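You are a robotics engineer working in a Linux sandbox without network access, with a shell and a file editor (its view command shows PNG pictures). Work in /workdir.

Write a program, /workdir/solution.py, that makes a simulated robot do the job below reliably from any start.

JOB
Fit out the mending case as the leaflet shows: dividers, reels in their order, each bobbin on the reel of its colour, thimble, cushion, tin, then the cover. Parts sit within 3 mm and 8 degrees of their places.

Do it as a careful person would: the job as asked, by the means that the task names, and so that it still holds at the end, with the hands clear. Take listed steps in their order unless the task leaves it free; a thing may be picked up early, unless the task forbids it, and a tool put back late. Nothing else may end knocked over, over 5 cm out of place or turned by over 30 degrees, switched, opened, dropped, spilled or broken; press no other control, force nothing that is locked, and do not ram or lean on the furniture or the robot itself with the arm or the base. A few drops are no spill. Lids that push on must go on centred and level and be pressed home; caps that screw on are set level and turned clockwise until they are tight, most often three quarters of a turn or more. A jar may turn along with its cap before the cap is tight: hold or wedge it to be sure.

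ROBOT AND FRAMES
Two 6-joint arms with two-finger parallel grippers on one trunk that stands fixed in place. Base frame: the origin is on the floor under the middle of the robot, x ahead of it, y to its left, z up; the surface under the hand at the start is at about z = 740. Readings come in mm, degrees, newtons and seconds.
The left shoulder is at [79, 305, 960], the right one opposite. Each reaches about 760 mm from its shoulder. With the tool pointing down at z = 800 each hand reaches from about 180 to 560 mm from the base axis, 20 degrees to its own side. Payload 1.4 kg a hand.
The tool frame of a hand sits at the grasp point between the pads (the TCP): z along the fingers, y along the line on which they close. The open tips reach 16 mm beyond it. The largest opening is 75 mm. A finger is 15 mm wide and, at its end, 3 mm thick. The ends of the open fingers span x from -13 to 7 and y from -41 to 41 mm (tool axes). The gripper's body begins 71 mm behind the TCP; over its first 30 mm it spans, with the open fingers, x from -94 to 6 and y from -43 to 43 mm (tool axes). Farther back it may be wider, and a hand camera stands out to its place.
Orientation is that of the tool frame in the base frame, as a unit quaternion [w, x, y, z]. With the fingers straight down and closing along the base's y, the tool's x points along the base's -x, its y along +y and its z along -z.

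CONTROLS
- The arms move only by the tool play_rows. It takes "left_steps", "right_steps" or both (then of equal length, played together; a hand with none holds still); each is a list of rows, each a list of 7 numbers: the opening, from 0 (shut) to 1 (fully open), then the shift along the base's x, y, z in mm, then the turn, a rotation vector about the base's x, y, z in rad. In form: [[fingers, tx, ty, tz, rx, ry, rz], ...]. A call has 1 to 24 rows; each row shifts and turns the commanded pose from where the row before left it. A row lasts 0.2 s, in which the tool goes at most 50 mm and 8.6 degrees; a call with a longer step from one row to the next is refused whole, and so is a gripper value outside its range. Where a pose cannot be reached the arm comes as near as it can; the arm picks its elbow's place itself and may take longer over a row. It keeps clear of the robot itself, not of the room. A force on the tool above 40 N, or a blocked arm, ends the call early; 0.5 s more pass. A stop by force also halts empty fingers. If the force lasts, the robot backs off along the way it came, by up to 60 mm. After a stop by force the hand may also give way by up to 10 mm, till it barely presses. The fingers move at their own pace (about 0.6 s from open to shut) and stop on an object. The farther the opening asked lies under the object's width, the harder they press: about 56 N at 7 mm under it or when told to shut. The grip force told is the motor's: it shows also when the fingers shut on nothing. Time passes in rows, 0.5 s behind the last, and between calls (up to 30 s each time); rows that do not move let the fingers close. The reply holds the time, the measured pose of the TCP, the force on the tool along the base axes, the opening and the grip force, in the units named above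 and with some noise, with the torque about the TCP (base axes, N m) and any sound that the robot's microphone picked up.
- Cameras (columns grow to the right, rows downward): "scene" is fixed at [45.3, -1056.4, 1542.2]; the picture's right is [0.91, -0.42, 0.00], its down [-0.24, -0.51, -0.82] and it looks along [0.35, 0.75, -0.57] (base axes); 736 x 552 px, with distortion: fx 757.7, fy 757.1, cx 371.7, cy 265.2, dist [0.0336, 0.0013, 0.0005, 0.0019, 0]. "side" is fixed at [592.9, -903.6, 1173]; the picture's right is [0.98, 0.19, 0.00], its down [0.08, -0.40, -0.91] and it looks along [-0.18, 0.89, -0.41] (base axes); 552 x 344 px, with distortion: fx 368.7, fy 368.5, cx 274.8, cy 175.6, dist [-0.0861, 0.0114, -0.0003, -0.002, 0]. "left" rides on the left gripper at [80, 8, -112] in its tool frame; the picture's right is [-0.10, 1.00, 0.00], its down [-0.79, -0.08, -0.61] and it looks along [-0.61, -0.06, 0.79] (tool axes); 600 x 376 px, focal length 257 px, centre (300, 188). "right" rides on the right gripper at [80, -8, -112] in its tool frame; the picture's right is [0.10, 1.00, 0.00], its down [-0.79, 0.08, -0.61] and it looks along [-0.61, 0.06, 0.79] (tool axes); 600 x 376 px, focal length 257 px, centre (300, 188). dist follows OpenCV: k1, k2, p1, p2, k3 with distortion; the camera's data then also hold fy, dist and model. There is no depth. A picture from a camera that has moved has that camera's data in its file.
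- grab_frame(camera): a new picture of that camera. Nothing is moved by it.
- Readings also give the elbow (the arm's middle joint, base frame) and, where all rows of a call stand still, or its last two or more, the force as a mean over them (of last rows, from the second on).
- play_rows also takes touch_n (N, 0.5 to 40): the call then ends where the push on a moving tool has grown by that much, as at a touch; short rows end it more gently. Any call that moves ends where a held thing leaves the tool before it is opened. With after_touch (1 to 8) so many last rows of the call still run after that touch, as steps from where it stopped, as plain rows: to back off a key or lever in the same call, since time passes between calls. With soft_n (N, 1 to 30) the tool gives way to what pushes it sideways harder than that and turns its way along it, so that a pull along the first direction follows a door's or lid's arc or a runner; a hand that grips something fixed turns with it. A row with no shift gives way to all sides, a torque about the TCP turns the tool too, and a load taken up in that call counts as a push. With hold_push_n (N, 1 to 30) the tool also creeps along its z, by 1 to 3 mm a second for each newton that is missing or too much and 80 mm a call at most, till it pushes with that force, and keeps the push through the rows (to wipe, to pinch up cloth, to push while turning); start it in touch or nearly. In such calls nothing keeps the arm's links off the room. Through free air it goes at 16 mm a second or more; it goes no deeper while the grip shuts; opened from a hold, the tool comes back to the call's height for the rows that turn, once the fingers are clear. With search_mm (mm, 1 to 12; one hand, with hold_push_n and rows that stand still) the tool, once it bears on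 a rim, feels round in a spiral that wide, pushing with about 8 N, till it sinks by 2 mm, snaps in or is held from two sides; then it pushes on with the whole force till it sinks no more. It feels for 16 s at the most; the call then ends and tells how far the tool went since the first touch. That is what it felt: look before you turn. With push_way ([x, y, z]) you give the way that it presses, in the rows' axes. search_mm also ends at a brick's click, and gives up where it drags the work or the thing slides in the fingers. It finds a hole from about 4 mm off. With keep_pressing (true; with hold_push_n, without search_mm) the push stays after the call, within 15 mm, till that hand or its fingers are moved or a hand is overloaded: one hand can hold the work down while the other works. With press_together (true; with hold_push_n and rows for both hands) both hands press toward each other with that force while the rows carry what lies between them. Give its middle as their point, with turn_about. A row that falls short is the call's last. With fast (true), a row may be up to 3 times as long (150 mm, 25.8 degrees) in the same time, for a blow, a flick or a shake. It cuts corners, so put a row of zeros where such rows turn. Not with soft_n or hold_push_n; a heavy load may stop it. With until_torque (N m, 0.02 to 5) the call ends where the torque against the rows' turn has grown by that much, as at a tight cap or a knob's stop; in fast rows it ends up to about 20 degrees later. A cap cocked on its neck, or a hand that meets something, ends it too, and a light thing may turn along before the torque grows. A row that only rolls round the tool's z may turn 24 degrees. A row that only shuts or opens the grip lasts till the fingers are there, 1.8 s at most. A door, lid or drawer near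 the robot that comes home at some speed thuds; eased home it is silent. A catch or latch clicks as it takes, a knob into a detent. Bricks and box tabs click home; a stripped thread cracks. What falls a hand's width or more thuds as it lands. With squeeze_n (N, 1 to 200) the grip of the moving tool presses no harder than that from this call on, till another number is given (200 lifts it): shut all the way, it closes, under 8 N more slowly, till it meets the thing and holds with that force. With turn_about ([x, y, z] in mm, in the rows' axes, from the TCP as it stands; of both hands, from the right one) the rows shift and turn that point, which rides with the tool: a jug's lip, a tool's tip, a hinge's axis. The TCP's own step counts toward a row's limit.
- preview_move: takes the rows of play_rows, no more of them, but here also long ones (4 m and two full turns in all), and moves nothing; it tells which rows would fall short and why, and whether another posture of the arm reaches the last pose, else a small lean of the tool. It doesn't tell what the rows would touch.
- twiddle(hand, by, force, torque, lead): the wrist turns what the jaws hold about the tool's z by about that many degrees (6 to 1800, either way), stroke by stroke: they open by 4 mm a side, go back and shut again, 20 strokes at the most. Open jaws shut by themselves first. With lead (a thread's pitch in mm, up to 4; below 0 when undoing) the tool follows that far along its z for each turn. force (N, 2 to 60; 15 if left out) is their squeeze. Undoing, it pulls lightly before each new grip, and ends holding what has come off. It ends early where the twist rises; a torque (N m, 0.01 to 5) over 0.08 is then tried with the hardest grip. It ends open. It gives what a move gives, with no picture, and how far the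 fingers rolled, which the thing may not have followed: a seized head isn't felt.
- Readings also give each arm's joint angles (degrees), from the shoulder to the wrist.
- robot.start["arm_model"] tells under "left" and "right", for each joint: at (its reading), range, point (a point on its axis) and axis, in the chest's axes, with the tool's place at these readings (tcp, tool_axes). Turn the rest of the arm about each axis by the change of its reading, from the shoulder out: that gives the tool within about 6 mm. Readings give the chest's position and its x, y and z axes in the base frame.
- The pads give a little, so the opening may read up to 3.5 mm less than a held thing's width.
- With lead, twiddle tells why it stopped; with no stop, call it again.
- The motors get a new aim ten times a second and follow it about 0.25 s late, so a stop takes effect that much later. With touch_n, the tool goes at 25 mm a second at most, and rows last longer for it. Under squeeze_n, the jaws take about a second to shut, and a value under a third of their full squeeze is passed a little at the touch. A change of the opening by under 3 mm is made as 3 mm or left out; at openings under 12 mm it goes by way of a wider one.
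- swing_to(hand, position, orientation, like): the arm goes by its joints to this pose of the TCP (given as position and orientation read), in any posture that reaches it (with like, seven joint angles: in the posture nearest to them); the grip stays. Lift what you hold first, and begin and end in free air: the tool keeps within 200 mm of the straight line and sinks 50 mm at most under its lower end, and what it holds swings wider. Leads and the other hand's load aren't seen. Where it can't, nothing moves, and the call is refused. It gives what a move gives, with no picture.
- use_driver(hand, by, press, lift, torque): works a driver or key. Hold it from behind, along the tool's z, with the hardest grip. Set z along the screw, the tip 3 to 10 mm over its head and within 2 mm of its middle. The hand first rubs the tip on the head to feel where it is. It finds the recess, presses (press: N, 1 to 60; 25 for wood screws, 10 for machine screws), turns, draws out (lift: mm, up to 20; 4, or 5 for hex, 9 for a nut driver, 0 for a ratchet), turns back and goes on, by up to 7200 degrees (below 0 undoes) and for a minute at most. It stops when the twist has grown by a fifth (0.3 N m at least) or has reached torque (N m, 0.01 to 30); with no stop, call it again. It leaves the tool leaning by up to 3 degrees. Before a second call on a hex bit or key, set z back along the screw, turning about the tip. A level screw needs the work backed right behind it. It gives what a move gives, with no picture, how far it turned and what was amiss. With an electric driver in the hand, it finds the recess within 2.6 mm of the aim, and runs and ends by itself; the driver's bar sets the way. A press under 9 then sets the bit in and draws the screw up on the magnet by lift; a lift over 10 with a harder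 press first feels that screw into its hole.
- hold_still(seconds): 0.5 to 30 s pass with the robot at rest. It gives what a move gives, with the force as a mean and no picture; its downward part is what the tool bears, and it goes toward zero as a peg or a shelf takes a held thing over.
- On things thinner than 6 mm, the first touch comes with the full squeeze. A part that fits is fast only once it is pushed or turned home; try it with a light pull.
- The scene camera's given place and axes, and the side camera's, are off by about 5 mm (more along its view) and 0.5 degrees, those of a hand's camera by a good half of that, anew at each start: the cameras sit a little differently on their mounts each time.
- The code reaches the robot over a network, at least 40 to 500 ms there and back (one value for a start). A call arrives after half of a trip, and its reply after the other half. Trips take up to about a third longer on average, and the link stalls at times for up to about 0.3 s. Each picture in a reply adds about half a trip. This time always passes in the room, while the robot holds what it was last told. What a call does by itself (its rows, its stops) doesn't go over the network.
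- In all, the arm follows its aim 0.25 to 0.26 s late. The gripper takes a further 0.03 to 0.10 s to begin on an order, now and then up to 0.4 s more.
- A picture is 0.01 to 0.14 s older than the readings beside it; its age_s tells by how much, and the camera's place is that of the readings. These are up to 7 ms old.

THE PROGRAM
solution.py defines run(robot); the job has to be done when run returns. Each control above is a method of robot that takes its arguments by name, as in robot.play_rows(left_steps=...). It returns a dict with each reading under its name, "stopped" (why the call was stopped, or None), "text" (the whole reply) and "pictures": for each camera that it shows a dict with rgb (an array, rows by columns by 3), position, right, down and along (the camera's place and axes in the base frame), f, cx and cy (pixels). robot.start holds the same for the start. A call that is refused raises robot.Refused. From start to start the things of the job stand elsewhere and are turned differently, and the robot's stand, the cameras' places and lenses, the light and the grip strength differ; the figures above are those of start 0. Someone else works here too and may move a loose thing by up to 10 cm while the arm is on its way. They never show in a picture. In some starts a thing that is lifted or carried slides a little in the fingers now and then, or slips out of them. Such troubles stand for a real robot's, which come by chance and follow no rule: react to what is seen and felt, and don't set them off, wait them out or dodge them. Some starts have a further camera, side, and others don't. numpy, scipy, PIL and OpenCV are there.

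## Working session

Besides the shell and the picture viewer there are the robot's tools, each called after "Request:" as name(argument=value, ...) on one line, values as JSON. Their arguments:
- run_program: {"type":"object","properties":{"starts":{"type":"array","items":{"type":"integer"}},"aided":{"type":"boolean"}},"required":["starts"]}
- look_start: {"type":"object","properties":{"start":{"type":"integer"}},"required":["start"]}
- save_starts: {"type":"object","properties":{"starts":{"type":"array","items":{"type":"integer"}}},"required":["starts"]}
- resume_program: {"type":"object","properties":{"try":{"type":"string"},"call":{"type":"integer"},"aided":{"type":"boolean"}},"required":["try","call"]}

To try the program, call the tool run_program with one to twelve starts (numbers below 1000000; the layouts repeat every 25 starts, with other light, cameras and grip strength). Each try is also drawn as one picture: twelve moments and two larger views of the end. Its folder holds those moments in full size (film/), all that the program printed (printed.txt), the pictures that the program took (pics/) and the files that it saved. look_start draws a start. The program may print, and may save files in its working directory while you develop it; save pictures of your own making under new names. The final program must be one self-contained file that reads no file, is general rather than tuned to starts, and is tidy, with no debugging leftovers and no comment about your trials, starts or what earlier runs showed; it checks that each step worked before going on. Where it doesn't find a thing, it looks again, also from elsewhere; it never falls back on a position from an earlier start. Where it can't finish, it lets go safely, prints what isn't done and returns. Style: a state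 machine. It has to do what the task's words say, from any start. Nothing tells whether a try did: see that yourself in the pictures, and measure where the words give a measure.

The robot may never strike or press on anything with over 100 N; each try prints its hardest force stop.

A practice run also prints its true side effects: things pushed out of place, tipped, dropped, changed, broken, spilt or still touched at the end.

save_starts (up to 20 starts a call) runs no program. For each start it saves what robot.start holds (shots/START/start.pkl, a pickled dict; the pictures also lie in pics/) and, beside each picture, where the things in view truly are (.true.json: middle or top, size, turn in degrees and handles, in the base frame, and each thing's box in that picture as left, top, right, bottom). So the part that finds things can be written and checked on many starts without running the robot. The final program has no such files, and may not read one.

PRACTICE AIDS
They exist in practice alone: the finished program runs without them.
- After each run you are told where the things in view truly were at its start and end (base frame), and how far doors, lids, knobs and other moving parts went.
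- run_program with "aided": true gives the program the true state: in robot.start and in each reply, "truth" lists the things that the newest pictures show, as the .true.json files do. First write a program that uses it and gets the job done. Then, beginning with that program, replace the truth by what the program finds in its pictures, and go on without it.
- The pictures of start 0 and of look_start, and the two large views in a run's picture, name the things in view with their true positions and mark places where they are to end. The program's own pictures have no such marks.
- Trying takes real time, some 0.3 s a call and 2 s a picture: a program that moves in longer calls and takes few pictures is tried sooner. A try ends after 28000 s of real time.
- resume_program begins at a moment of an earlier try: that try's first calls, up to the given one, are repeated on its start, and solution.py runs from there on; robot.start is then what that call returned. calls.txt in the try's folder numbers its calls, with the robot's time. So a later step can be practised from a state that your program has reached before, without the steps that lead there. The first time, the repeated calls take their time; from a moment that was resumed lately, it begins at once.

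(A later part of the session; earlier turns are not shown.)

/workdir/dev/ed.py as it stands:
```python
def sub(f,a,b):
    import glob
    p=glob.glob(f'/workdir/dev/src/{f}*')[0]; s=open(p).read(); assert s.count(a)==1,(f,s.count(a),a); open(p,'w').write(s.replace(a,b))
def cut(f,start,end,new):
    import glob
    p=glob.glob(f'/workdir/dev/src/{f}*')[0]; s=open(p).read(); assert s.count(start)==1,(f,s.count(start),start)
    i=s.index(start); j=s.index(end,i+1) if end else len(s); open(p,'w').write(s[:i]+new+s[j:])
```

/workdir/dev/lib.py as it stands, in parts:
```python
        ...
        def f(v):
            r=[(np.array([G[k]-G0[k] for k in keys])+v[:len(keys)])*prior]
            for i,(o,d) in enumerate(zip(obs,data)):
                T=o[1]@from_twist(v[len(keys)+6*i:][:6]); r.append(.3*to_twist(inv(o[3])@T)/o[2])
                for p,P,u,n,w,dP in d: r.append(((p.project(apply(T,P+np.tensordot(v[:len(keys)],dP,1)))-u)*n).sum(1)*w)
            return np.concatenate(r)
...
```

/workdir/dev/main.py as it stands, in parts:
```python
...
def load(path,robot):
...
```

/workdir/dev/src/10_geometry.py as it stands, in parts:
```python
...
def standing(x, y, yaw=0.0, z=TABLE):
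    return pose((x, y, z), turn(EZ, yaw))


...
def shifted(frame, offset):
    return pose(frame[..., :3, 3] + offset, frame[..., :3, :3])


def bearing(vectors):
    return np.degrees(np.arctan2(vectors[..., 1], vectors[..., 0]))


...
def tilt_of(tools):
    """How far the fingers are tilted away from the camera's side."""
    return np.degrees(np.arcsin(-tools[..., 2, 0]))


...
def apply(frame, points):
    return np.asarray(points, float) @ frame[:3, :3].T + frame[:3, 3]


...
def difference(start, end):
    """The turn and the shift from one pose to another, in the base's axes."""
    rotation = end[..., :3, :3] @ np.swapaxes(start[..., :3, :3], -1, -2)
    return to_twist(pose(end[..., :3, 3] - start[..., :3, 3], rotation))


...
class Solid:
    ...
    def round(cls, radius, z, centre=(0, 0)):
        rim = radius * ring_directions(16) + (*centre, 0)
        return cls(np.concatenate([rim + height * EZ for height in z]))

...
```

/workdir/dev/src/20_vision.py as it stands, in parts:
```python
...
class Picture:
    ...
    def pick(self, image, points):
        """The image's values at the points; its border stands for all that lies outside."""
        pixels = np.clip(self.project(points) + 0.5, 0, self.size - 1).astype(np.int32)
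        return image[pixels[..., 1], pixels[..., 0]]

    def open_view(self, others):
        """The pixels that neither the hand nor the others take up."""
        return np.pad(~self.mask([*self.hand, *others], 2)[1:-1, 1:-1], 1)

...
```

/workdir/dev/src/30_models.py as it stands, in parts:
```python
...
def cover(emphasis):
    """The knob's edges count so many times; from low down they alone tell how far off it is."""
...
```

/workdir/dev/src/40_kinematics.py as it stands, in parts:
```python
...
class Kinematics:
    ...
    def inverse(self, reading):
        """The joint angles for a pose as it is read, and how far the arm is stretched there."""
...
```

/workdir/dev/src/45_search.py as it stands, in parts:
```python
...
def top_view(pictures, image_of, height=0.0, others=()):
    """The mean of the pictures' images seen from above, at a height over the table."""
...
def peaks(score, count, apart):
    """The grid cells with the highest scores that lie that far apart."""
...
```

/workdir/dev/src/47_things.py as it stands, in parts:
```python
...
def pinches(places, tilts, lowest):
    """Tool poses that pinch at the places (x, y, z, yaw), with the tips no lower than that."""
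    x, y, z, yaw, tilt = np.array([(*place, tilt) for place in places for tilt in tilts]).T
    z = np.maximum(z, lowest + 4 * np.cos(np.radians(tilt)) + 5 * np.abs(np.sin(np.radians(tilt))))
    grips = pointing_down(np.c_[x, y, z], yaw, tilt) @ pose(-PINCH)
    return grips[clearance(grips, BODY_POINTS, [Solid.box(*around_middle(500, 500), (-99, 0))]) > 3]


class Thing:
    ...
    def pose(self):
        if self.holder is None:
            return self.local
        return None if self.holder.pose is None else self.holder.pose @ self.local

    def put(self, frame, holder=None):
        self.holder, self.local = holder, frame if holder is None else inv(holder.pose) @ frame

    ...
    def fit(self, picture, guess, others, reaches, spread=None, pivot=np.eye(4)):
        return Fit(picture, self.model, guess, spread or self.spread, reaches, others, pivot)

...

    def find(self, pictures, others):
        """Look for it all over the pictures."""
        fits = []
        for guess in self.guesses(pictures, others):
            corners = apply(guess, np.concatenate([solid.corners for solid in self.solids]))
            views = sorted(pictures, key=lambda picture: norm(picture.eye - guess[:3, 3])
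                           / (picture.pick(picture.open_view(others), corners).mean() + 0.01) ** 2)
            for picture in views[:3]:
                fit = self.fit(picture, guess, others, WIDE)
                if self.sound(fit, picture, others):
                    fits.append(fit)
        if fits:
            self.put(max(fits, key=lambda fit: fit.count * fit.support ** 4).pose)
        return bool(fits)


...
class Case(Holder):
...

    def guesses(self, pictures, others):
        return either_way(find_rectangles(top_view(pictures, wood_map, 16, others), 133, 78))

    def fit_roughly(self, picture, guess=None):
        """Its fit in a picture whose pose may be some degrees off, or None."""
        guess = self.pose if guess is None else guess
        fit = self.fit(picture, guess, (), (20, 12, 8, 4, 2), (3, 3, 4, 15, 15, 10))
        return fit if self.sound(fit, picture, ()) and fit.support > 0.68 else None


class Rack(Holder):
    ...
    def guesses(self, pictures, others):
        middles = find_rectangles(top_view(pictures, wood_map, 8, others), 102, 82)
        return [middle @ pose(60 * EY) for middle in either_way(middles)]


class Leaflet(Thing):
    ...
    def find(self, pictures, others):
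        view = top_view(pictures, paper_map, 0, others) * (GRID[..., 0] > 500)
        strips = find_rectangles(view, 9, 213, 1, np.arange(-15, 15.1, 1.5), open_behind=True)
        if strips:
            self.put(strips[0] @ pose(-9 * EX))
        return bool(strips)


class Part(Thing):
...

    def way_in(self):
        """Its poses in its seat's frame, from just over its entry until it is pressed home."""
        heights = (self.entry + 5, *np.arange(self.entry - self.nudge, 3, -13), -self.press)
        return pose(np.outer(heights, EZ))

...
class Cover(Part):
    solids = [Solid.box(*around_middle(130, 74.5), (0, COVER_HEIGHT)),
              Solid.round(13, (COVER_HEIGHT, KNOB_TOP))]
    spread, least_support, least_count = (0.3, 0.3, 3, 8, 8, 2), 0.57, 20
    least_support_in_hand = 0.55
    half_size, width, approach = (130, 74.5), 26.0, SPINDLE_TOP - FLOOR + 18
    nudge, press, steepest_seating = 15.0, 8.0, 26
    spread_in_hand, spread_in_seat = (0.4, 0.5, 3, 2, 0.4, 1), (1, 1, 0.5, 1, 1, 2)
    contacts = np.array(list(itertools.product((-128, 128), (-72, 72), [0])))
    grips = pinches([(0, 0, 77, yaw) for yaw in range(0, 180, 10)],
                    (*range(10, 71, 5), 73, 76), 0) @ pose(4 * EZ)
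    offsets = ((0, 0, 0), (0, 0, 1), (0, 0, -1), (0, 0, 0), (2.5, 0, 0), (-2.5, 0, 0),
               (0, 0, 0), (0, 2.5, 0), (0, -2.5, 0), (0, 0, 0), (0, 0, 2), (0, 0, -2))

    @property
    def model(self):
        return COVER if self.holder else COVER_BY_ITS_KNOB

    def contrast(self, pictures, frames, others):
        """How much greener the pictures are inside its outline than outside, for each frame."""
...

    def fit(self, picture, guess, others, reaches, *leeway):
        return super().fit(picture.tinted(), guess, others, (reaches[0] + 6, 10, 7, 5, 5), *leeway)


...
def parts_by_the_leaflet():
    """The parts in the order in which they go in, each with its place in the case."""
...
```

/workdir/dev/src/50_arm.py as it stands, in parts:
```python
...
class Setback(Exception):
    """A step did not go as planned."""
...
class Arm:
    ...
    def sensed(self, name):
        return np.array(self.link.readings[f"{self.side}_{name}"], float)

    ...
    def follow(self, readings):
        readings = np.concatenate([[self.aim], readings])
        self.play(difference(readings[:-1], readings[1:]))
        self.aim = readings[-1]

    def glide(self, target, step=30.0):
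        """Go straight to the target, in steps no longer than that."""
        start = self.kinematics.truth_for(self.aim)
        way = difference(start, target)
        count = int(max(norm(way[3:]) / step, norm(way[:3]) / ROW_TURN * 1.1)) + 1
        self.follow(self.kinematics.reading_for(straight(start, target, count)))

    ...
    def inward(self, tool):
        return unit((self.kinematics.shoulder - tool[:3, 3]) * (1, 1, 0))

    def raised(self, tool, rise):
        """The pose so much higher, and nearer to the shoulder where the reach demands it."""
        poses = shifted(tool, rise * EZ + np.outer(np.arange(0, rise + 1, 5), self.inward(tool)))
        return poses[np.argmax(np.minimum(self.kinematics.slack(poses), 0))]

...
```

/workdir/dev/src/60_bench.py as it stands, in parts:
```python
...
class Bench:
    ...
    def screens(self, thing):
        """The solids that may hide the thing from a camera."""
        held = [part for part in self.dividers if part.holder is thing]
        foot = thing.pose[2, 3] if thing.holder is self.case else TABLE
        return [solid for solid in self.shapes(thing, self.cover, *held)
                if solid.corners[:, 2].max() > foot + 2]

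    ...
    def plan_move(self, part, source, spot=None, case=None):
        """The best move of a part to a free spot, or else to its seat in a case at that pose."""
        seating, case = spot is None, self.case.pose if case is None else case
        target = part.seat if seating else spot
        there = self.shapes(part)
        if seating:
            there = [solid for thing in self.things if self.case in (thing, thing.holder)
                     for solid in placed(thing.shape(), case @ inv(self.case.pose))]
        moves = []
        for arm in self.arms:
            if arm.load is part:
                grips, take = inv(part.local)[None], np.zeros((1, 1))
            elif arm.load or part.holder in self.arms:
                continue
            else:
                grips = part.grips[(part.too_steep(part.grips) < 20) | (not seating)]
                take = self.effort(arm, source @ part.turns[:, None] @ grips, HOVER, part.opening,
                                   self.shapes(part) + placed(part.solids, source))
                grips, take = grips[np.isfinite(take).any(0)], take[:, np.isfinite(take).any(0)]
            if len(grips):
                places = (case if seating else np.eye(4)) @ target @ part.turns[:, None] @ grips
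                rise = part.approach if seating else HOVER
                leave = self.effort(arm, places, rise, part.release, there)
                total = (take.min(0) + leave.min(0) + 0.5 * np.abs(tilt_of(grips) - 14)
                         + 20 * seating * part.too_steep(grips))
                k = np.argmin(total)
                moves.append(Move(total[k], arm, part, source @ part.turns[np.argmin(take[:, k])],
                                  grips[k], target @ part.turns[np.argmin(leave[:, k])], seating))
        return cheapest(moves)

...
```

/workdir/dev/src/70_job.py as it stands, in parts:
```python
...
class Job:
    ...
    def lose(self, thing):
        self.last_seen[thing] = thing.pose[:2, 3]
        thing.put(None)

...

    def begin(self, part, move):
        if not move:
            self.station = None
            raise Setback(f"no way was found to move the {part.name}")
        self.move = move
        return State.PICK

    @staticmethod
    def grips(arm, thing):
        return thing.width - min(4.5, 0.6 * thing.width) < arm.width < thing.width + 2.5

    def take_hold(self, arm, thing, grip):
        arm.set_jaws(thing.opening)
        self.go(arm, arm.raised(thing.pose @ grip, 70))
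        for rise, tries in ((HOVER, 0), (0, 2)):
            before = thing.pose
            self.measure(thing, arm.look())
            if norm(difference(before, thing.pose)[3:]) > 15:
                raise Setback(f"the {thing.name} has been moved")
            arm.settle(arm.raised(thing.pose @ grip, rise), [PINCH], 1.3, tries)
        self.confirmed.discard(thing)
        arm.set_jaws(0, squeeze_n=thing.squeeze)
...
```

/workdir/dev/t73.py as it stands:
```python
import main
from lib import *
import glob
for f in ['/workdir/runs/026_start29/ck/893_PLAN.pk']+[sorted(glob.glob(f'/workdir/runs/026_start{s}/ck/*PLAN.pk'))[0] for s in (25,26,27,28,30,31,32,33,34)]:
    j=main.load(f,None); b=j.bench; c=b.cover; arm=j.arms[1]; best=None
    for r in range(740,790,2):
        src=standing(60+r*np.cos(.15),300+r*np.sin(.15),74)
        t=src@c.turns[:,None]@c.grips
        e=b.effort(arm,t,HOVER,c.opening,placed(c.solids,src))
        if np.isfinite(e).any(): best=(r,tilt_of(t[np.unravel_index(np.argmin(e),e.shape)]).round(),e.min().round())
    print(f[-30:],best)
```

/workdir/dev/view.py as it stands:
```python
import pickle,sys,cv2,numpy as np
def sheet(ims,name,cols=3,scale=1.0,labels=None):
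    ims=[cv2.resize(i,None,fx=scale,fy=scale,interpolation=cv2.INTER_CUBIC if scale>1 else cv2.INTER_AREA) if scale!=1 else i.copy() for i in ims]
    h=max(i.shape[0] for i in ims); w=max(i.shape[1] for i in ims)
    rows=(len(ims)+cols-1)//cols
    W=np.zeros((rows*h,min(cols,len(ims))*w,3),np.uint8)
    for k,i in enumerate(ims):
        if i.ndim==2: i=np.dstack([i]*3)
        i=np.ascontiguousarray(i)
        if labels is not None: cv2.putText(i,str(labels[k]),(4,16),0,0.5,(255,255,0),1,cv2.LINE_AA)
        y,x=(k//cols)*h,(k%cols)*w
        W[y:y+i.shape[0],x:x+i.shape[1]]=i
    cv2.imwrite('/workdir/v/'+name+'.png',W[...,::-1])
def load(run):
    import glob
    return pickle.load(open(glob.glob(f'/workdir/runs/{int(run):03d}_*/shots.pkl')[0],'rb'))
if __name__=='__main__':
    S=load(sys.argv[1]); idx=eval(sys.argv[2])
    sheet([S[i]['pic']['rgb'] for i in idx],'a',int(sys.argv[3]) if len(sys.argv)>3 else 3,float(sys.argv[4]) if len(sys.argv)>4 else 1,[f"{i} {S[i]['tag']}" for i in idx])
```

```bash
cd /workdir/dev; cat > t74.py <<'E'
from lib import *
import glob,sys
from multiprocessing import Pool
def one(f):
    job,ps=pickle.load(open(f,'rb')); ps=ps[:18]
    b=job.bench; c=parts_by_the_leaflet()[-1]; was=b.cover.pose; others=b.screens(b.cover)
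    knobs=top_view(ps,knob_map,KNOB_TOP-8,others); out=[f'{f[12:-3]} {was[:2,3]}']
    for cell in peaks(knobs-.01,4,30):
        fr=[standing(*GRID[cell][:2],y) for y in range(0,180,2)]; con=c.contrast(ps,fr,others); g=fr[np.argmax(con)]
        if con.max()<4: continue
        corners=apply(g,np.concatenate([s.corners for s in c.solids]))
        views=sorted(ps,key=lambda p:norm(p.eye-g[:3,3])/(p.pick(p.open_view(others),corners).mean()+.01)**2)
        fits=[c.fit(p,g,others,WIDE) for p in views[:3]]
        out.append(f'   {g[:2,3]} k{knobs[cell]:.3f} c{con.max():.1f} '+' | '.join(f'{x.support:.2f} {x.count:.0f} {(x.pose-g)[0,3]:.0f},{(x.pose-g)[1,3]:.0f}' for x in fits))
    return '\n'.join(out)
with Pool(6) as p: print('\n'.join(p.map(one,sorted(glob.glob('/tmp/survey_*.pk')))))
E
nproc; timeout 570 python t74.py
```

```text
2
020_start0 [664. 285.]
   [664. 285.] k0.043 c16.6 0.83 254 6,-4 | 0.73 187 2,-4 | 0.89 214 10,-5
020_start1 [709. 351.]
   [709. 351.] k0.043 c20.5 0.76 223 7,-2 | 0.61 133 -2,-1 | 0.76 151 8,-4
   [700. 207.] k0.016 c6.5 0.22 58 -1,5 | 0.26 50 8,1 | 0.09 20 -1,-2
   [667. 198.] k0.012 c10.5 0.30 79 -3,8 | 0.22 61 3,2 | 0.37 85 1,7
020_start2 [613. 333.]
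   [613. 333.] k0.036 c14.0 0.91 258 10,-7 | 0.78 199 9,-8 | 0.88 229 12,-8
   [691. 180.] k0.024 c6.1 0.36 86 6,3 | 0.45 94 -11,5 | 0.77 120 4,3
020_start3 [775. 441.]
   [775. 441.] k0.048 c14.0 0.81 228 4,2 | 0.76 176 4,2 | 0.74 167 2,-4
   [628. 441.] k0.023 c4.6 0.21 63 -11,-2 | 0.30 73 -12,0 | 0.08 12 -0,1
   [619. 477.] k0.017 c4.4 0.24 72 6,0 | 0.18 29 1,6 | 0.21 42 3,-9
   [757. 402.] k0.017 c5.1 0.54 105 3,-0 | 0.06 13 -3,4 | 0.05 4 0,1
020_start4 [790. 411.]
   [718. 510.] k0.022 c4.0 0.26 76 -5,14 | 0.29 72 -2,-5 | 0.18 31 -1,-4
   [736. 174.] k0.018 c4.2 0.32 52 0,-11 | 0.48 62 -4,-7 | 0.21 49 -2,-6
   [685. 516.] k0.018 c4.0 0.30 88 11,0 | 0.13 28 -7,5 | 0.00 0 0,-0
020_start5 [667. 453.]
   [667. 453.] k0.044 c14.8 0.79 221 3,6 | 0.78 200 6,5 | 0.45 47 6,5
020_start6 [697. 441.]
   [697. 441.] k0.045 c16.8 0.77 252 6,6 | 0.76 224 1,6 | 0.73 167 1,1
020_start7 [547. 405.]
   [547. 405.] k0.032 c16.0 0.86 226 12,4 | 0.93 279 13,5 | 0.59 126 13,-2
   [406. 459.] k0.019 c4.2 0.27 55 6,-7 | 0.33 49 -6,-0 | 0.17 29 -5,-1
   [616. 204.] k0.018 c5.6 0.45 88 -4,8 | 0.03 5 -2,-1 | 0.09 19 -1,1
020_start8 [721. 399.]
   [721. 399.] k0.043 c15.8 0.75 234 3,7 | 0.75 161 4,5 | 0.80 155 9,8
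   [724. 189.] k0.040 c6.4 0.32 56 -0,1 | 0.27 36 3,1 | 0.22 47 -4,9
   [706. 165.] k0.022 c4.1 0.23 45 -2,-1 | 0.39 55 1,-2 | 0.20 48 -3,-4
   [748. 210.] k0.021 c5.5 0.16 33 -1,-10 | 0.62 98 -6,1 | 0.33 47 -2,6
020_start9 [559. 474.]
   [559. 474.] k0.039 c10.9 0.89 233 9,7 | 0.88 220 12,9 | 0.96 236 11,10
022_start10 [724. 483.]
   [724. 483.] k0.046 c15.2 0.82 233 4,6 | 0.80 194 0,5 | 0.90 162 -0,4
022_start11 [721. 282.]
   [721. 282.] k0.052 c26.8 0.79 222 9,-5 | 0.71 222 11,-6 | 0.88 229 8,-5
   [748.  87.] k0.021 c4.3 0.64 80 -4,0 | 0.68 61 -2,9 | 0.45 30 0,0
022_start12 [745. 402.]
   [745. 402.] k0.023 c14.3 0.47 109 9,-5 | 0.63 151 14,-6 | 0.34 70 6,1
022_start13 [646. 420.]
   [646. 420.] k0.043 c13.7 0.92 269 12,3 | 0.81 201 10,3 | 0.77 108 7,1
022_start14 [679. 396.]
   [679. 396.] k0.047 c18.3 0.89 271 8,7 | 0.90 195 8,6 | 0.82 184 11,8
   [586. 285.] k0.013 c5.4 0.11 28 2,3 | 0.26 54 10,-0 | 0.09 20 2,0
022_start15 [697. 450.]
   [697. 450.] k0.047 c10.4 0.67 224 -1,7 | 0.76 219 3,9 | 0.79 156 -4,3
022_start16 [676. 444.]
   [676. 444.] k0.043 c16.1 0.73 241 2,7 | 0.77 212 3,6 | 0.62 135 5,-2
   [709. 228.] k0.029 c4.7 0.46 89 1,7 | 0.23 4 1,1 | 0.03 8 0,0
   [562. 423.] k0.019 c6.4 0.10 25 2,-2 | 0.12 30 -3,-2 | 0.52 74 -11,9
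022_start17 [799. 291.]
   [799. 291.] k0.044 c19.0 0.55 135 -3,-3 | 0.54 137 3,-6 | 0.62 160 -4,-0
   [763.  84.] k0.022 c4.7 0.53 95 5,-2 | 0.16 40 -4,2 | 0.60 91 -2,11
   [745.  48.] k0.018 c5.5 0.42 75 -7,-4 | 0.54 52 -5,2 | 0.24 48 -5,7
022_start18 [685. 438.]
   [685. 438.] k0.041 c12.7 0.81 262 4,7 | 0.81 225 5,7 | 0.73 130 1,-4
022_start19 [673. 483.]
   [673. 483.] k0.043 c12.8 0.71 237 2,8 | 0.73 184 2,5 | 0.77 110 4,2
026_start25 [667. 288.]
   [667. 288.] k0.040 c17.3 0.83 256 3,-8 | 0.77 206 -2,-5 | 0.88 218 4,-9
   [625.  51.] k0.018 c4.1 0.27 63 -2,9 | 0.34 57 2,12 | 0.09 12 2,-2
026_start26 [712. 339.]
   [712. 339.] k0.039 c20.6 0.80 230 2,9 | 0.68 129 -2,6 | 0.75 162 9,5
   [685. 204.] k0.018 c8.2 0.19 51 -4,-1 | 0.33 72 -3,-8 | 0.22 37 -2,-4
   [622. 468.] k0.011 c4.8 0.23 68 9,-4 | 0.06 15 -2,-1 | 0.23 51 6,-0
026_start27 [610. 327.]
   [610. 327.] k0.042 c22.2 0.97 266 13,-1 | 0.93 226 11,-1 | 0.93 243 14,-2
026_start28 [775. 447.]
   [775. 447.] k0.048 c17.2 0.87 244 8,-1 | 0.90 228 6,1 | 0.76 172 1,-5
   [598. 381.] k0.027 c4.4 0.13 34 -0,-7 | 0.16 41 -3,4 | 0.22 36 6,8
   [586. 429.] k0.015 c4.9 0.17 49 -1,-1 | 0.15 34 -5,-0 | 0.16 33 -6,8
026_start29 [739. 168.]
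   [739. 168.] k0.034 c7.2 0.44 75 -2,-3 | 0.40 70 2,-8 | 0.22 41 -2,-6
   [724. 141.] k0.020 c4.6 0.29 53 -2,7 | 0.47 78 6,3 | 0.06 11 -0,0
026_start30 [667. 456.]
   [667. 456.] k0.048 c13.8 0.81 235 9,4 | 0.83 211 6,4 | 0.66 94 3,-1
026_start31 [694. 441.]
   [694. 441.] k0.048 c16.2 0.78 251 7,7 | 0.78 226 2,6 | 0.71 159 -2,1
   [616. 345.] k0.024 c5.8 0.42 109 -4,3 | 0.28 71 -1,-3 | 0.35 89 1,-3
026_start32 [568. 414.]
   [568. 414.] k0.031 c19.4 0.90 222 -10,-4 | 0.85 243 -7,-1 | 0.67 137 -8,-0
   [607. 195.] k0.015 c4.0 0.40 84 -1,7 | 0.01 2 -1,0 | 0.26 62 0,3
026_start33 [718. 402.]
   [718. 402.] k0.042 c12.3 0.67 202 4,8 | 0.75 159 9,6 | 0.43 86 3,9
   [721. 192.] k0.032 c6.4 0.44 75 4,-1 | 0.40 53 7,-4 | 0.20 42 -4,9
   [742. 216.] k0.016 c4.7 0.20 41 0,-13 | 0.52 84 -0,-2 | 0.53 73 7,0
026_start34 [559. 477.]
   [559. 477.] k0.036 c11.6 0.55 148 7,3 | 0.88 221 12,6 | 0.93 229 11,8
```

```bash
cd /workdir/dev; python - <<'E'
from ed import *
cut('47','''    def find(self, pictures, others):
        knobs = top_view''','''    def fit(self, picture, guess, others, reaches, *leeway):''','''    def guesses(self, pictures, others):
        knobs = top_view(pictures, knob_map, KNOB_TOP - 8, others)
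        for cell in peaks(knobs - 0.01, 4, 30):
            frames = standing(*GRID[cell][:2], np.arange(0, 180, 2))
            contrast = self.contrast(pictures, frames, others)
            if contrast.max() > 1.2 * len(pictures) ** 0.6:
                yield frames[np.argmax(contrast)]

''')
E
sed -n '/^class Cover/,/^class RoundPart/p' src/47_things.py | tail -22
cat >> exps.py <<'E'
def stretch(job,log):
    b=job.bench; c=b.cover; c.put(standing(803,414,74.5)); arm=job.arms[1]
    out=-arm.inward(c.pose); g=c.grips[np.abs(tilt_of(c.grips)-76)<.5][0]
    tool=standing(803,414,bearing(out))@g
    job.go(arm,shifted(tool,50*EZ-10*out))
    for k in range(-10,22,3):
        t=shifted(tool,35*EZ+k*out); arm.glide(t,4)
        j,s=arm.kinematics.inverse(arm.aim); log(k,'aim',j[1:4].round(1),s.round(1),'got',arm.sensed('joint angles')[[1,3,4]],difference(t,arm.pose).round(1),arm.sensed('ft_force'))
E
echo '{"ck":"/workdir/runs/026_start29/ck/893_PLAN.pk","exp":"stretch"}' > cfg.json
```

```text
        for picture in pictures:
            tint = np.where(picture.open_view(others), picture.tint(1.5), np.nan)
            for k, frame in enumerate(frames):
                edges = COVER.edges_seen_from(apply(inv(frame), picture.eye))
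                inner, outer = (picture.pick(tint, apply(frame, edges[:, 0] + way * edges[:, 2]))
                                for way in (7, -7))
                contrast[k] += np.nansum((inner - outer) * (np.abs(inner - outer) < 0.11))
        return contrast

    def guesses(self, pictures, others):
        knobs = top_view(pictures, knob_map, KNOB_TOP - 8, others)
        for cell in peaks(knobs - 0.01, 4, 30):
            frames = standing(*GRID[cell][:2], np.arange(0, 180, 2))
            contrast = self.contrast(pictures, frames, others)
            if contrast.max() > 1.2 * len(pictures) ** 0.6:
                yield frames[np.argmax(contrast)]

    def fit(self, picture, guess, others, reaches, *leeway):
        return super().fit(picture.tinted(), guess, others, (reaches[0] + 6, 10, 7, 5, 5), *leeway)


class RoundPart(Part):
```

Request:
resume_program(try="026_start29", call=893)

```text
start 29: the program ran to its end; ended at 975 s after 10 calls; force stops 1, the hardest at 59 N; side effects: none; picture: runs/031_start29/film.png
truly, at the start (base frame, mm): mending case middle [665.0, 64.0, 771.0], turned -33.0 degrees; long divider middle [551.0, 340.0, 758.0], turned -98.0 degrees; short divider middle [432.0, 358.0, 758.0], turned -98.0 degrees; short divider middle [472.0, 352.0, 758.0], turned -98.0 degrees; short divider middle [511.0, 346.0, 758.0], turned -98.0 degrees; red cotton reel middle [631.0, -191.0, 759.0], turned -146.0 degrees; red bobbin middle [534.0, -256.0, 746.0], turned -163.0 degrees; blue cotton reel middle [592.0, -301.0, 759.0], turned 93.0 degrees; blue bobbin middle [428.0, -140.0, 746.0], turned 64.0 degrees; green cotton reel middle [453.0, -288.0, 759.0], turned -54.0 degrees; green bobbin middle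 [699.0, -290.0, 746.0], turned -166.0 degrees; black cotton reel middle [470.0, -38.0, 759.0], turned -165.0 degrees; black bobbin middle [450.0, 102.0, 746.0], turned 116.0 degrees; thimble middle [620.0, -136.0, 751.0], turned -146.0 degrees; pin cushion middle [730.0, -137.0, 760.0], turned -78.0 degrees; button tin middle [507.0, -140.0, 763.0], turned 4.0 degrees
truly, at the end (base frame, mm): mending case middle [489.0, 40.0, 771.0], turned -78.0 degrees; long divider middle [489.0, 41.0, 760.0], turned 102.0 degrees; short divider middle [502.0, -18.0, 760.0], turned -168.0 degrees; short divider middle [489.0, 40.0, 760.0], turned -168.0 degrees; short divider middle [477.0, 99.0, 760.0], turned -168.0 degrees; red cotton reel middle [502.0, 135.0, 767.0], turned 166.0 degrees; red bobbin middle [503.0, 135.0, 792.0], turned -106.0 degrees; blue cotton reel middle [515.0, 77.0, 767.0], turned 148.0 degrees; blue bobbin middle [515.0, 76.0, 792.0], turned 76.0 degrees; green cotton reel middle [528.0, 18.0, 767.0], turned 18.0 degrees; green bobbin middle [528.0, 17.0, 792.0], turned -122.0 degrees; black cotton reel middle [540.0, -41.0, 767.0], turned -125.0 degrees; black bobbin middle [540.0, -41.0, 792.0], turned 115.0 degrees; pin cushion middle [451.0, 63.0, 768.0], turned -21.0 degrees; button tin middle [463.0, 3.0, 771.0], turned 61.0 degrees; case cover middle [815.0, 409.0, 782.0], turned -105.0 degrees
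CRASH Setback('the left hand was stopped: stopped in row 1 (left hand): the force on the tool passed its limit at 59 N (the readings are from after the stop); the commanded pose is now the measured one')
```

```bash
cd /workdir/runs; cat $(ls -d 0*_start29 | tail -1)/log.txt | cut -c1-200
```

```text
895 -10 aim [ 71.8  50.6 -24.8] 489.8 got [ 71.9  50.3 -24.5] [-0.3  0.1 -0.   0.2  0.7 -0.7] [-4.6 -0.7  0.5]
896 -7 aim [ 72.8  48.4 -23.6] 492.9 got [ 72.9  48.2 -23.9] [-0.3 -0.3 -0.   0.7  0.2  0.6] [-9.8 -1.2  2. ]
897 -4 aim [ 74.   46.  -22.4] 495.9 got [ 73.7  46.7 -23.2] [-0.2 -0.3  0.1 -0.4  0.6  0.5] [-9.3 -1.2  2. ]
898 -1 aim [ 75.2  43.5 -21.1] 499.0 got [ 74.6  44.7 -22.2] [-0.2 -0.4  0.1 -0.8  0.4  1.3] [-7.7 -0.5  2. ]
899 2 aim [ 76.6  40.7 -19.7] 502.0 got [ 75.7  42.1 -20.7] [-0.2 -0.5  0.1 -0.9  1.5  3. ] [-8.2 -1.1  1. ]
900 5 aim [ 78.1  37.6 -18.1] 505.1 got [ 77.4  39.  -19. ] [-0.2 -0.1  0.1 -1.4  1.4 -0. ] [-7.2 -1.3  0.6]
901 8 aim [ 79.8  34.  -16.3] 508.2 got [ 79.2  35.5 -17.1] [-0.3  0.   0.2 -1.7  1.  -1.3] [-8.8 -1.6  1.7]
902 11 aim [ 82.   29.6 -14. ] 511.3 got [ 80.8  31.6 -15.8] [-0.1 -1.  -0.   0.4  1.2  6.1] [-8.4 -1.1  1.8]
903 Traceback (most recent call last):
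  File "/workdir/dev/main.py", line 56, in run
    import exps; job=load(ck,robot); JOB[0]=job; getattr(exps,cfg['exp'])(job,log)
                                                 ~~~~~~~~~~~~~~~~~~~~~~~~^^^^^^^^^
  File "/workdir/dev/exps.py", line 37, in stretch
    t=shifted(tool,35*EZ+k*out); arm.glide(t,4)
                                 ~~~~~~~~~^^^^^
  File "/workdir/dev/src/50_arm.py", line 103, in glide
    self.follow(self.kinematics.reading_for(straight(start, target, count)))
    ~~~~~~~~~~~^^^^^^^^^^^^^^^^^^^^^^^^^^^^^^^^^^^^^^^^^^^^^^^^^^^^^^^^^^^^^
  File "/workdir/dev/src/50_arm.py", line 95, in follow
    self.play(difference(readings[:-1], readings[1:]))
    ~~~~~~~~~^^^^^^^^^^^^^^^^^^^^^^^^^^^^^^^^^^^^^^^^^
  File "/workdir/dev/src/50_arm.py", line 91, in play
    raise Setback(f"the {self.side} hand was stopped: {stopped}")
lib.Setback: the left hand was stopped: stopped in row 1 (left hand): the force on the tool passed its limit at 59 N (the readings are from after the stop); the commanded pose is now the measured one
```

```bash
cd /workdir/dev; python - <<'E'
from ed import *
sub('70','''            self.station = None
            raise Setback(f"no way''','''            self.station = None
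            if part.holder is None:
                self.lose(part)
            raise Setback(f"no way''')
E
echo '{"ck":"/workdir/runs/026_start29/ck/893_PLAN.pk","until":"job.link.readings[\"time\"]>1700 or sum(job.setbacks.values())>9"}' > cfg.json
```

```text
(no output)
```

Request:
resume_program(try="026_start29", call=893)

```text
start 29: the program ran to its end; ended at 965 s after 0 calls; force stops 0; side effects: none; picture: runs/032_start29/film.png
truly, at the start (base frame, mm): mending case middle [665.0, 64.0, 771.0], turned -33.0 degrees; long divider middle [551.0, 340.0, 758.0], turned -98.0 degrees; short divider middle [432.0, 358.0, 758.0], turned -98.0 degrees; short divider middle [472.0, 352.0, 758.0], turned -98.0 degrees; short divider middle [511.0, 346.0, 758.0], turned -98.0 degrees; red cotton reel middle [631.0, -191.0, 759.0], turned -146.0 degrees; red bobbin middle [534.0, -256.0, 746.0], turned -163.0 degrees; blue cotton reel middle [592.0, -301.0, 759.0], turned 93.0 degrees; blue bobbin middle [428.0, -140.0, 746.0], turned 64.0 degrees; green cotton reel middle [453.0, -288.0, 759.0], turned -54.0 degrees; green bobbin middle [699.0, -290.0, 746.0], turned -166.0 degrees; black cotton reel middle [470.0, -38.0, 759.0], turned -165.0 degrees; black bobbin middle [450.0, 102.0, 746.0], turned 116.0 degrees; thimble middle [620.0, -136.0, 751.0], turned -146.0 degrees; pin cushion middle [730.0, -137.0, 760.0], turned -78.0 degrees; button tin middle [507.0, -140.0, 763.0], turned 4.0 degrees
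truly, at the end (base frame, mm): mending case middle [489.0, 40.0, 771.0], turned -78.0 degrees; long divider middle [489.0, 41.0, 760.0], turned 102.0 degrees; short divider middle [502.0, -18.0, 760.0], turned -168.0 degrees; short divider middle [489.0, 40.0, 760.0], turned -168.0 degrees; short divider middle [477.0, 99.0, 760.0], turned -168.0 degrees; red cotton reel middle [502.0, 135.0, 767.0], turned 166.0 degrees; red bobbin middle [503.0, 135.0, 792.0], turned -106.0 degrees; blue cotton reel middle [515.0, 77.0, 767.0], turned 148.0 degrees; blue bobbin middle [515.0, 76.0, 792.0], turned 76.0 degrees; green cotton reel middle [528.0, 18.0, 767.0], turned 18.0 degrees; green bobbin middle [528.0, 17.0, 792.0], turned -122.0 degrees; black cotton reel middle [540.0, -41.0, 767.0], turned -125.0 degrees; black bobbin middle [540.0, -41.0, 792.0], turned 115.0 degrees; thimble middle [438.0, 121.0, 772.0], turned -119.0 degrees; pin cushion middle [451.0, 63.0, 768.0], turned -21.0 degrees; button tin middle [463.0, 3.0, 771.0], turned 61.0 degrees
893 PLAN: no way was found to move the cover
```

```bash
cd /workdir/runs; cat $(ls -d 0*_start29 | tail -1)/log.txt | grep -v "STATE PLAN" | cut -c1-170
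```

```text
893 PRINT PLAN: no way was found to move the cover
893 STATE RECOVER  t=964 cpu=2
```

```bash
cd /workdir/dev; echo '{"ck":"/workdir/runs/026_start29/ck/887_SEARCH.pk","until":"job.link.readings[\"time\"]>1700 or sum(job.setbacks.values())>9"}' > cfg.json
```

```text
(no output)
```

Request:
resume_program(try="026_start29", call=887)

```text
start 29: the program ran to its end; ended at 1069 s after 97 calls; force stops 0; side effects: none; picture: runs/033_start29/film.png
truly, at the start (base frame, mm): mending case middle [665.0, 64.0, 771.0], turned -33.0 degrees; long divider middle [551.0, 340.0, 758.0], turned -98.0 degrees; short divider middle [432.0, 358.0, 758.0], turned -98.0 degrees; short divider middle [472.0, 352.0, 758.0], turned -98.0 degrees; short divider middle [511.0, 346.0, 758.0], turned -98.0 degrees; red cotton reel middle [631.0, -191.0, 759.0], turned -146.0 degrees; red bobbin middle [534.0, -256.0, 746.0], turned -163.0 degrees; blue cotton reel middle [592.0, -301.0, 759.0], turned 93.0 degrees; blue bobbin middle [428.0, -140.0, 746.0], turned 64.0 degrees; green cotton reel middle [453.0, -288.0, 759.0], turned -54.0 degrees; green bobbin middle [699.0, -290.0, 746.0], turned -166.0 degrees; black cotton reel middle [470.0, -38.0, 759.0], turned -165.0 degrees; black bobbin middle [450.0, 102.0, 746.0], turned 116.0 degrees; thimble middle [620.0, -136.0, 751.0], turned -146.0 degrees; pin cushion middle [730.0, -137.0, 760.0], turned -78.0 degrees; button tin middle [507.0, -140.0, 763.0], turned 4.0 degrees
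truly, at the end (base frame, mm): mending case middle [489.0, 40.0, 771.0], turned -78.0 degrees; long divider middle [489.0, 41.0, 760.0], turned 102.0 degrees; short divider middle [502.0, -18.0, 760.0], turned -168.0 degrees; short divider middle [489.0, 40.0, 760.0], turned -168.0 degrees; short divider middle [477.0, 99.0, 760.0], turned -168.0 degrees; red cotton reel middle [502.0, 135.0, 767.0], turned 166.0 degrees; red bobbin middle [503.0, 135.0, 792.0], turned -106.0 degrees; blue cotton reel middle [515.0, 77.0, 767.0], turned 148.0 degrees; blue bobbin middle [515.0, 76.0, 792.0], turned 76.0 degrees; green cotton reel middle [528.0, 18.0, 767.0], turned 18.0 degrees; green bobbin middle [528.0, 17.0, 792.0], turned -122.0 degrees; black cotton reel middle [540.0, -41.0, 767.0], turned -125.0 degrees; black bobbin middle [540.0, -41.0, 792.0], turned 115.0 degrees; thimble middle [438.0, 121.0, 772.0], turned -119.0 degrees; pin cushion middle [451.0, 63.0, 768.0], turned -21.0 degrees; button tin middle [463.0, 3.0, 771.0], turned 61.0 degrees
984 the case is fitted out
```

```bash
cd /workdir/runs; cat $(ls -d 0*_start29 | tail -1)/log.txt | grep -v "STATE PLAN" | cut -c1-170
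```

```text
887 STATE SEARCH  t=958 cpu=1
893    found cover [808.6 415.6 736.8] 74.8
893 STATE PICK cover left tilt 76 cost 353 from [809. 416.] yaw -105 to [660. 220.] yaw -105 seat False t=964 cpu=3
897    fit cover 5 0.91 159 [ 0.1 -0.   1.   2.6 -2.7 -1.9]
900    fit cover 5 1.00 146 [-0.   0.   0.   1.  -0.7 -2.1]
902   hold cover [-0.2 -0.1 -0.3 -0.2  0.8  0. ] F [-2.6  0.  -0.4] w 24.6
906    fit cover 5 0.99 65 [-0.2  0.4 -1.3 -0.3 -1.2 -0.2]
906    fit cover 5 0.21 13 [ 0.2 -0.2  1.7  0.2  0.8  0.9]
906    fit cover 5 0.00 0 [ 0. -0.  0.  0.  0.  0.]
906 STATE SET_DOWN  t=979 cpu=4
909    fit cover 5 0.97 64 [-0.1  0.1  0.1  0.1 -0.6 -0.1]
909    fit cover 5 0.05 3 [ 0.  -0.   0.1  0.  -0.  -0. ]
909    fit cover 5 0.02 1 [ 0. -0.  0.  0. -0.  0.]
916    fit cover 5 0.93 85 [-0.  -0.  -0.  -1.8  2.3 -0.7]
916 STATE PICK cover left tilt 60 cost 116 from [662. 222.] yaw -105 to [ 560. -200.] yaw -165 seat False t=990 cpu=5
920    fit cover 5 0.82 141 [-0.  -0.1  0.7  2.6 -0.5 -2.5]
923    fit cover 5 0.72 187 [ 0.   0.1  0.4 -0.5  1.4 -1.7]
927   hold cover [ 0.  -0.2  0.2  0.9  0.2  0.8] F [-0.6  0.5  1. ] w 24.6
931    fit cover 5 0.89 128 [-0.1  0.3 -2.6  0.3 -1.8  1.1]
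931    fit cover 5 0.15 22 [ 0.2 -0.2  1.6  0.   0.9  0.5]
931    fit cover 5 0.03 5 [ 0.  -0.   0.   0.   0.   0.1]
931 STATE SET_DOWN  t=1004 cpu=5
934    fit cover 5 0.78 113 [-0.2  0.   0.4  0.8 -1.5  0.2]
934    fit cover 5 0.53 79 [ 0.6  0.5  2.  -1.2  2.1  2. ]
934    fit cover 5 0.04 6 [ 0.  -0.1  0.4  0.1  0.1  0.3]
941    fit cover 5 0.81 159 [-0.  -0.1 -1.   0.8  2.1 -0.4]
941 STATE PICK cover right tilt 25 cost 31 from [ 561. -202.] yaw -166 to [0. 0.] yaw 0 seat True t=1017 cpu=6
946    fit cover 5 0.83 217 [-0.   0.   1.5 -0.8 -1.3  0.2]
949    fit cover 5 0.86 240 [ 0.1 -0.2  0.6  1.2 -1.5 -0.7]
953   hold cover [-0.1  0.   0.1  0.1 -0.5 -0.3] F [3.  0.4 1.2] w 24.9
957    fit cover 5 0.81 109 [ 0.  -0.  -0.2  0.1 -0.1 -0.2]
957    fit cover 5 0.64 87 [ 0.3  0.2  0.9 -1.4  1.8  1.1]
957    fit cover 5 0.22 29 [ 0.1  0.1 -0.5 -0.4  0.4  0.1]
957 STATE SEAT  t=1038 cpu=7
960    fit case 3 0.89 484 [ 0.  -0.2 -0.1 -0.6 -0.6  2. ]
960    fit cover 5 0.56 76 [ 0.   0.  -0.5 -0.5  0.6  0.2]
960    fit cover 5 0.47 64 [ 0.4  0.1  0.9 -1.6  2.3  0.9]
960    fit cover 5 0.12 15 [ 0.  -0.  -1.4 -0.4  0.5 -0. ]
966    fit case 3 0.83 444 [ 0.1 -0.1  0.  -0.3 -0.4  1.6]
966   sight 1.8 [-0.2 -0.2 -0.1  1.5 -0.4 -1.6] F [ 3.1  2.2 -2.6] w 24.9
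972    fit case 3 0.83 446 [ 0.1 -0.2 -0.1 -0.1 -0.7  1.5]
972   sight 1.4 [-0.1 -0.   0.3  0.7 -0.4 -1.1] F [ 2.   1.7 -2.6] w 24.9
976    fit case 3 0.79 387 [ 0.  -0.2  0.1 -0.3 -0.8 -0.4]
976   sight 2.0 [ 0.4  0.1  0.3 -0.6  1.1 -1.2] F [0.3 0.4 3.2] w 24.9
976   lower True [ 0.4  0.1  0.3 -0.6  1.1 -1.2] F [0.3 0.4 3.2]
980 STATE CHECK  t=1063 cpu=8
982    fit case 3 0.90 386 [-0.  -0.2  0.1 -1.3  0.2 -0.4]
982    fit cover 5 0.59 53 [ 0.2 -0.5  0.1 -0.  -0.1 -0.4]
982 PRINT in place: cover
982 STATE FINISH  t=1064 cpu=8
984 PRINT the case is fitted out
```

```bash
cd /workdir/dev; python - <<'E'
from ed import *
sub('47','''    grips = pinches([(0, 0, 77, yaw) for yaw in range(0, 180, 10)],
                    (*range(10, 71, 5), 73, 76), 0) @ pose(4 * EZ)
''','''    grips = np.concatenate([
        pinches([(0, 0, z, yaw) for yaw in range(0, 180, 10)], tilts, 0) @ pose(deeper * EZ)
        for z, tilts, deeper in ((77, (*range(10, 71, 5), 73, 76), 4), (80, [79], 1))])
''')
sub('47','''    def way_in(self):
        """Its poses in its seat's frame''','''    @staticmethod
    def awkwardness(grips):
        """A slight tilt is best; nearly level fingers are the last resort."""
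        return 0.5 * np.abs(tilt_of(grips) - 14) + 8 * np.maximum(tilt_of(grips) - 76, 0)

    def way_in(self):
        """Its poses in its seat's frame''')
sub('60','''leave.min(0) + 0.5 * np.abs(tilt_of(grips) - 14)
''','''leave.min(0) + part.awkwardness(grips)
''')
sub('50','''        poses = shifted(tool, rise * EZ + np.outer(np.arange(0, rise + 1, 5), self.inward(tool)))
''','''        poses = shifted(tool, rise * EZ + np.outer(np.arange(rise + 4), self.inward(tool)))
''')
sub('50','''        readings = np.concatenate([[self.aim], readings])
''','''        if self.kinematics.inverse(readings[-1])[1] > LONGEST_STRETCH - 1:
            raise Setback(f"the {self.side} hand does not reach that far")
        readings = np.concatenate([[self.aim], readings])
''')
E
python t73.py 2>&1 | cut -c1-100; grep -n "raised" src/*.py | cut -c1-150
```

```text
None uns/026_start29/ck/893_PLAN.pk (766, np.float64(79.0), np.float64(38.0))
None uns/026_start25/ck/103_PLAN.pk (764, np.float64(79.0), np.float64(34.0))
None uns/026_start26/ck/103_PLAN.pk (766, np.float64(79.0), np.float64(45.0))
None uns/026_start27/ck/215_PLAN.pk (764, np.float64(79.0), np.float64(40.0))
None uns/026_start28/ck/103_PLAN.pk (766, np.float64(79.0), np.float64(34.0))
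None uns/026_start30/ck/103_PLAN.pk (766, np.float64(79.0), np.float64(41.0))
None uns/026_start31/ck/103_PLAN.pk (766, np.float64(79.0), np.float64(33.0))
None uns/026_start32/ck/102_PLAN.pk (766, np.float64(79.0), np.float64(41.0))
None uns/026_start33/ck/103_PLAN.pk (762, np.float64(79.0), np.float64(34.0))
None uns/026_start34/ck/103_PLAN.pk (764, np.float64(79.0), np.float64(37.0))
src/50_arm.py:134:    def raised(self, tool, rise):
src/50_arm.py:159:            stops = [self.raised(start, first), *detour, self.raised(end, last)]
src/70_job.py:145:            arm.glide(arm.raised(arm.pose, 12), 6)
src/70_job.py:146:            arm.glide(arm.raised(arm.pose, 25), 13)
src/70_job.py:152:        self.go(arm, arm.raised(spot @ inv(part.local), 30))
src/70_job.py:206:        self.go(arm, arm.raised(part.pose @ grip, 60))
src/70_job.py:208:        arm.settle(arm.raised(part.pose @ grip, HOVER), [PINCH], 1.3, 2)
src/70_job.py:229:                arm.glide(arm.raised(arm.pose, rise), 15)
src/70_job.py:319:        self.go(arm, arm.raised(thing.pose @ grip, 70))
src/70_job.py:325:            arm.settle(arm.raised(thing.pose @ grip, rise), [PINCH], 1.3, tries)
src/70_job.py:334:        arm.glide(arm.raised(arm.pose, 15), 8)
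src/70_job.py:335:        arm.glide(arm.raised(arm.pose, 50), 25)
```

```bash
cd /workdir/dev; python - <<'E'
from ed import *
sub('50','''        poses = shifted(tool, rise * EZ + np.outer(np.arange(rise + 4), self.inward(tool)))
''','''        poses = shifted(tool, rise * EZ + np.outer(np.arange(0, rise + 4, 3), self.inward(tool)))
''')
E
echo '{"until":"job.link.readings[\"time\"]>1700 or sum(job.setbacks.values())>9"}' > cfg.json; rm -rf old/src_ctx8; cp -r src old/src_ctx8; python -c "import main"; df -h /workdir | tail -1
```

```text
/dev/vda        252G   12G   70G  15% /
```

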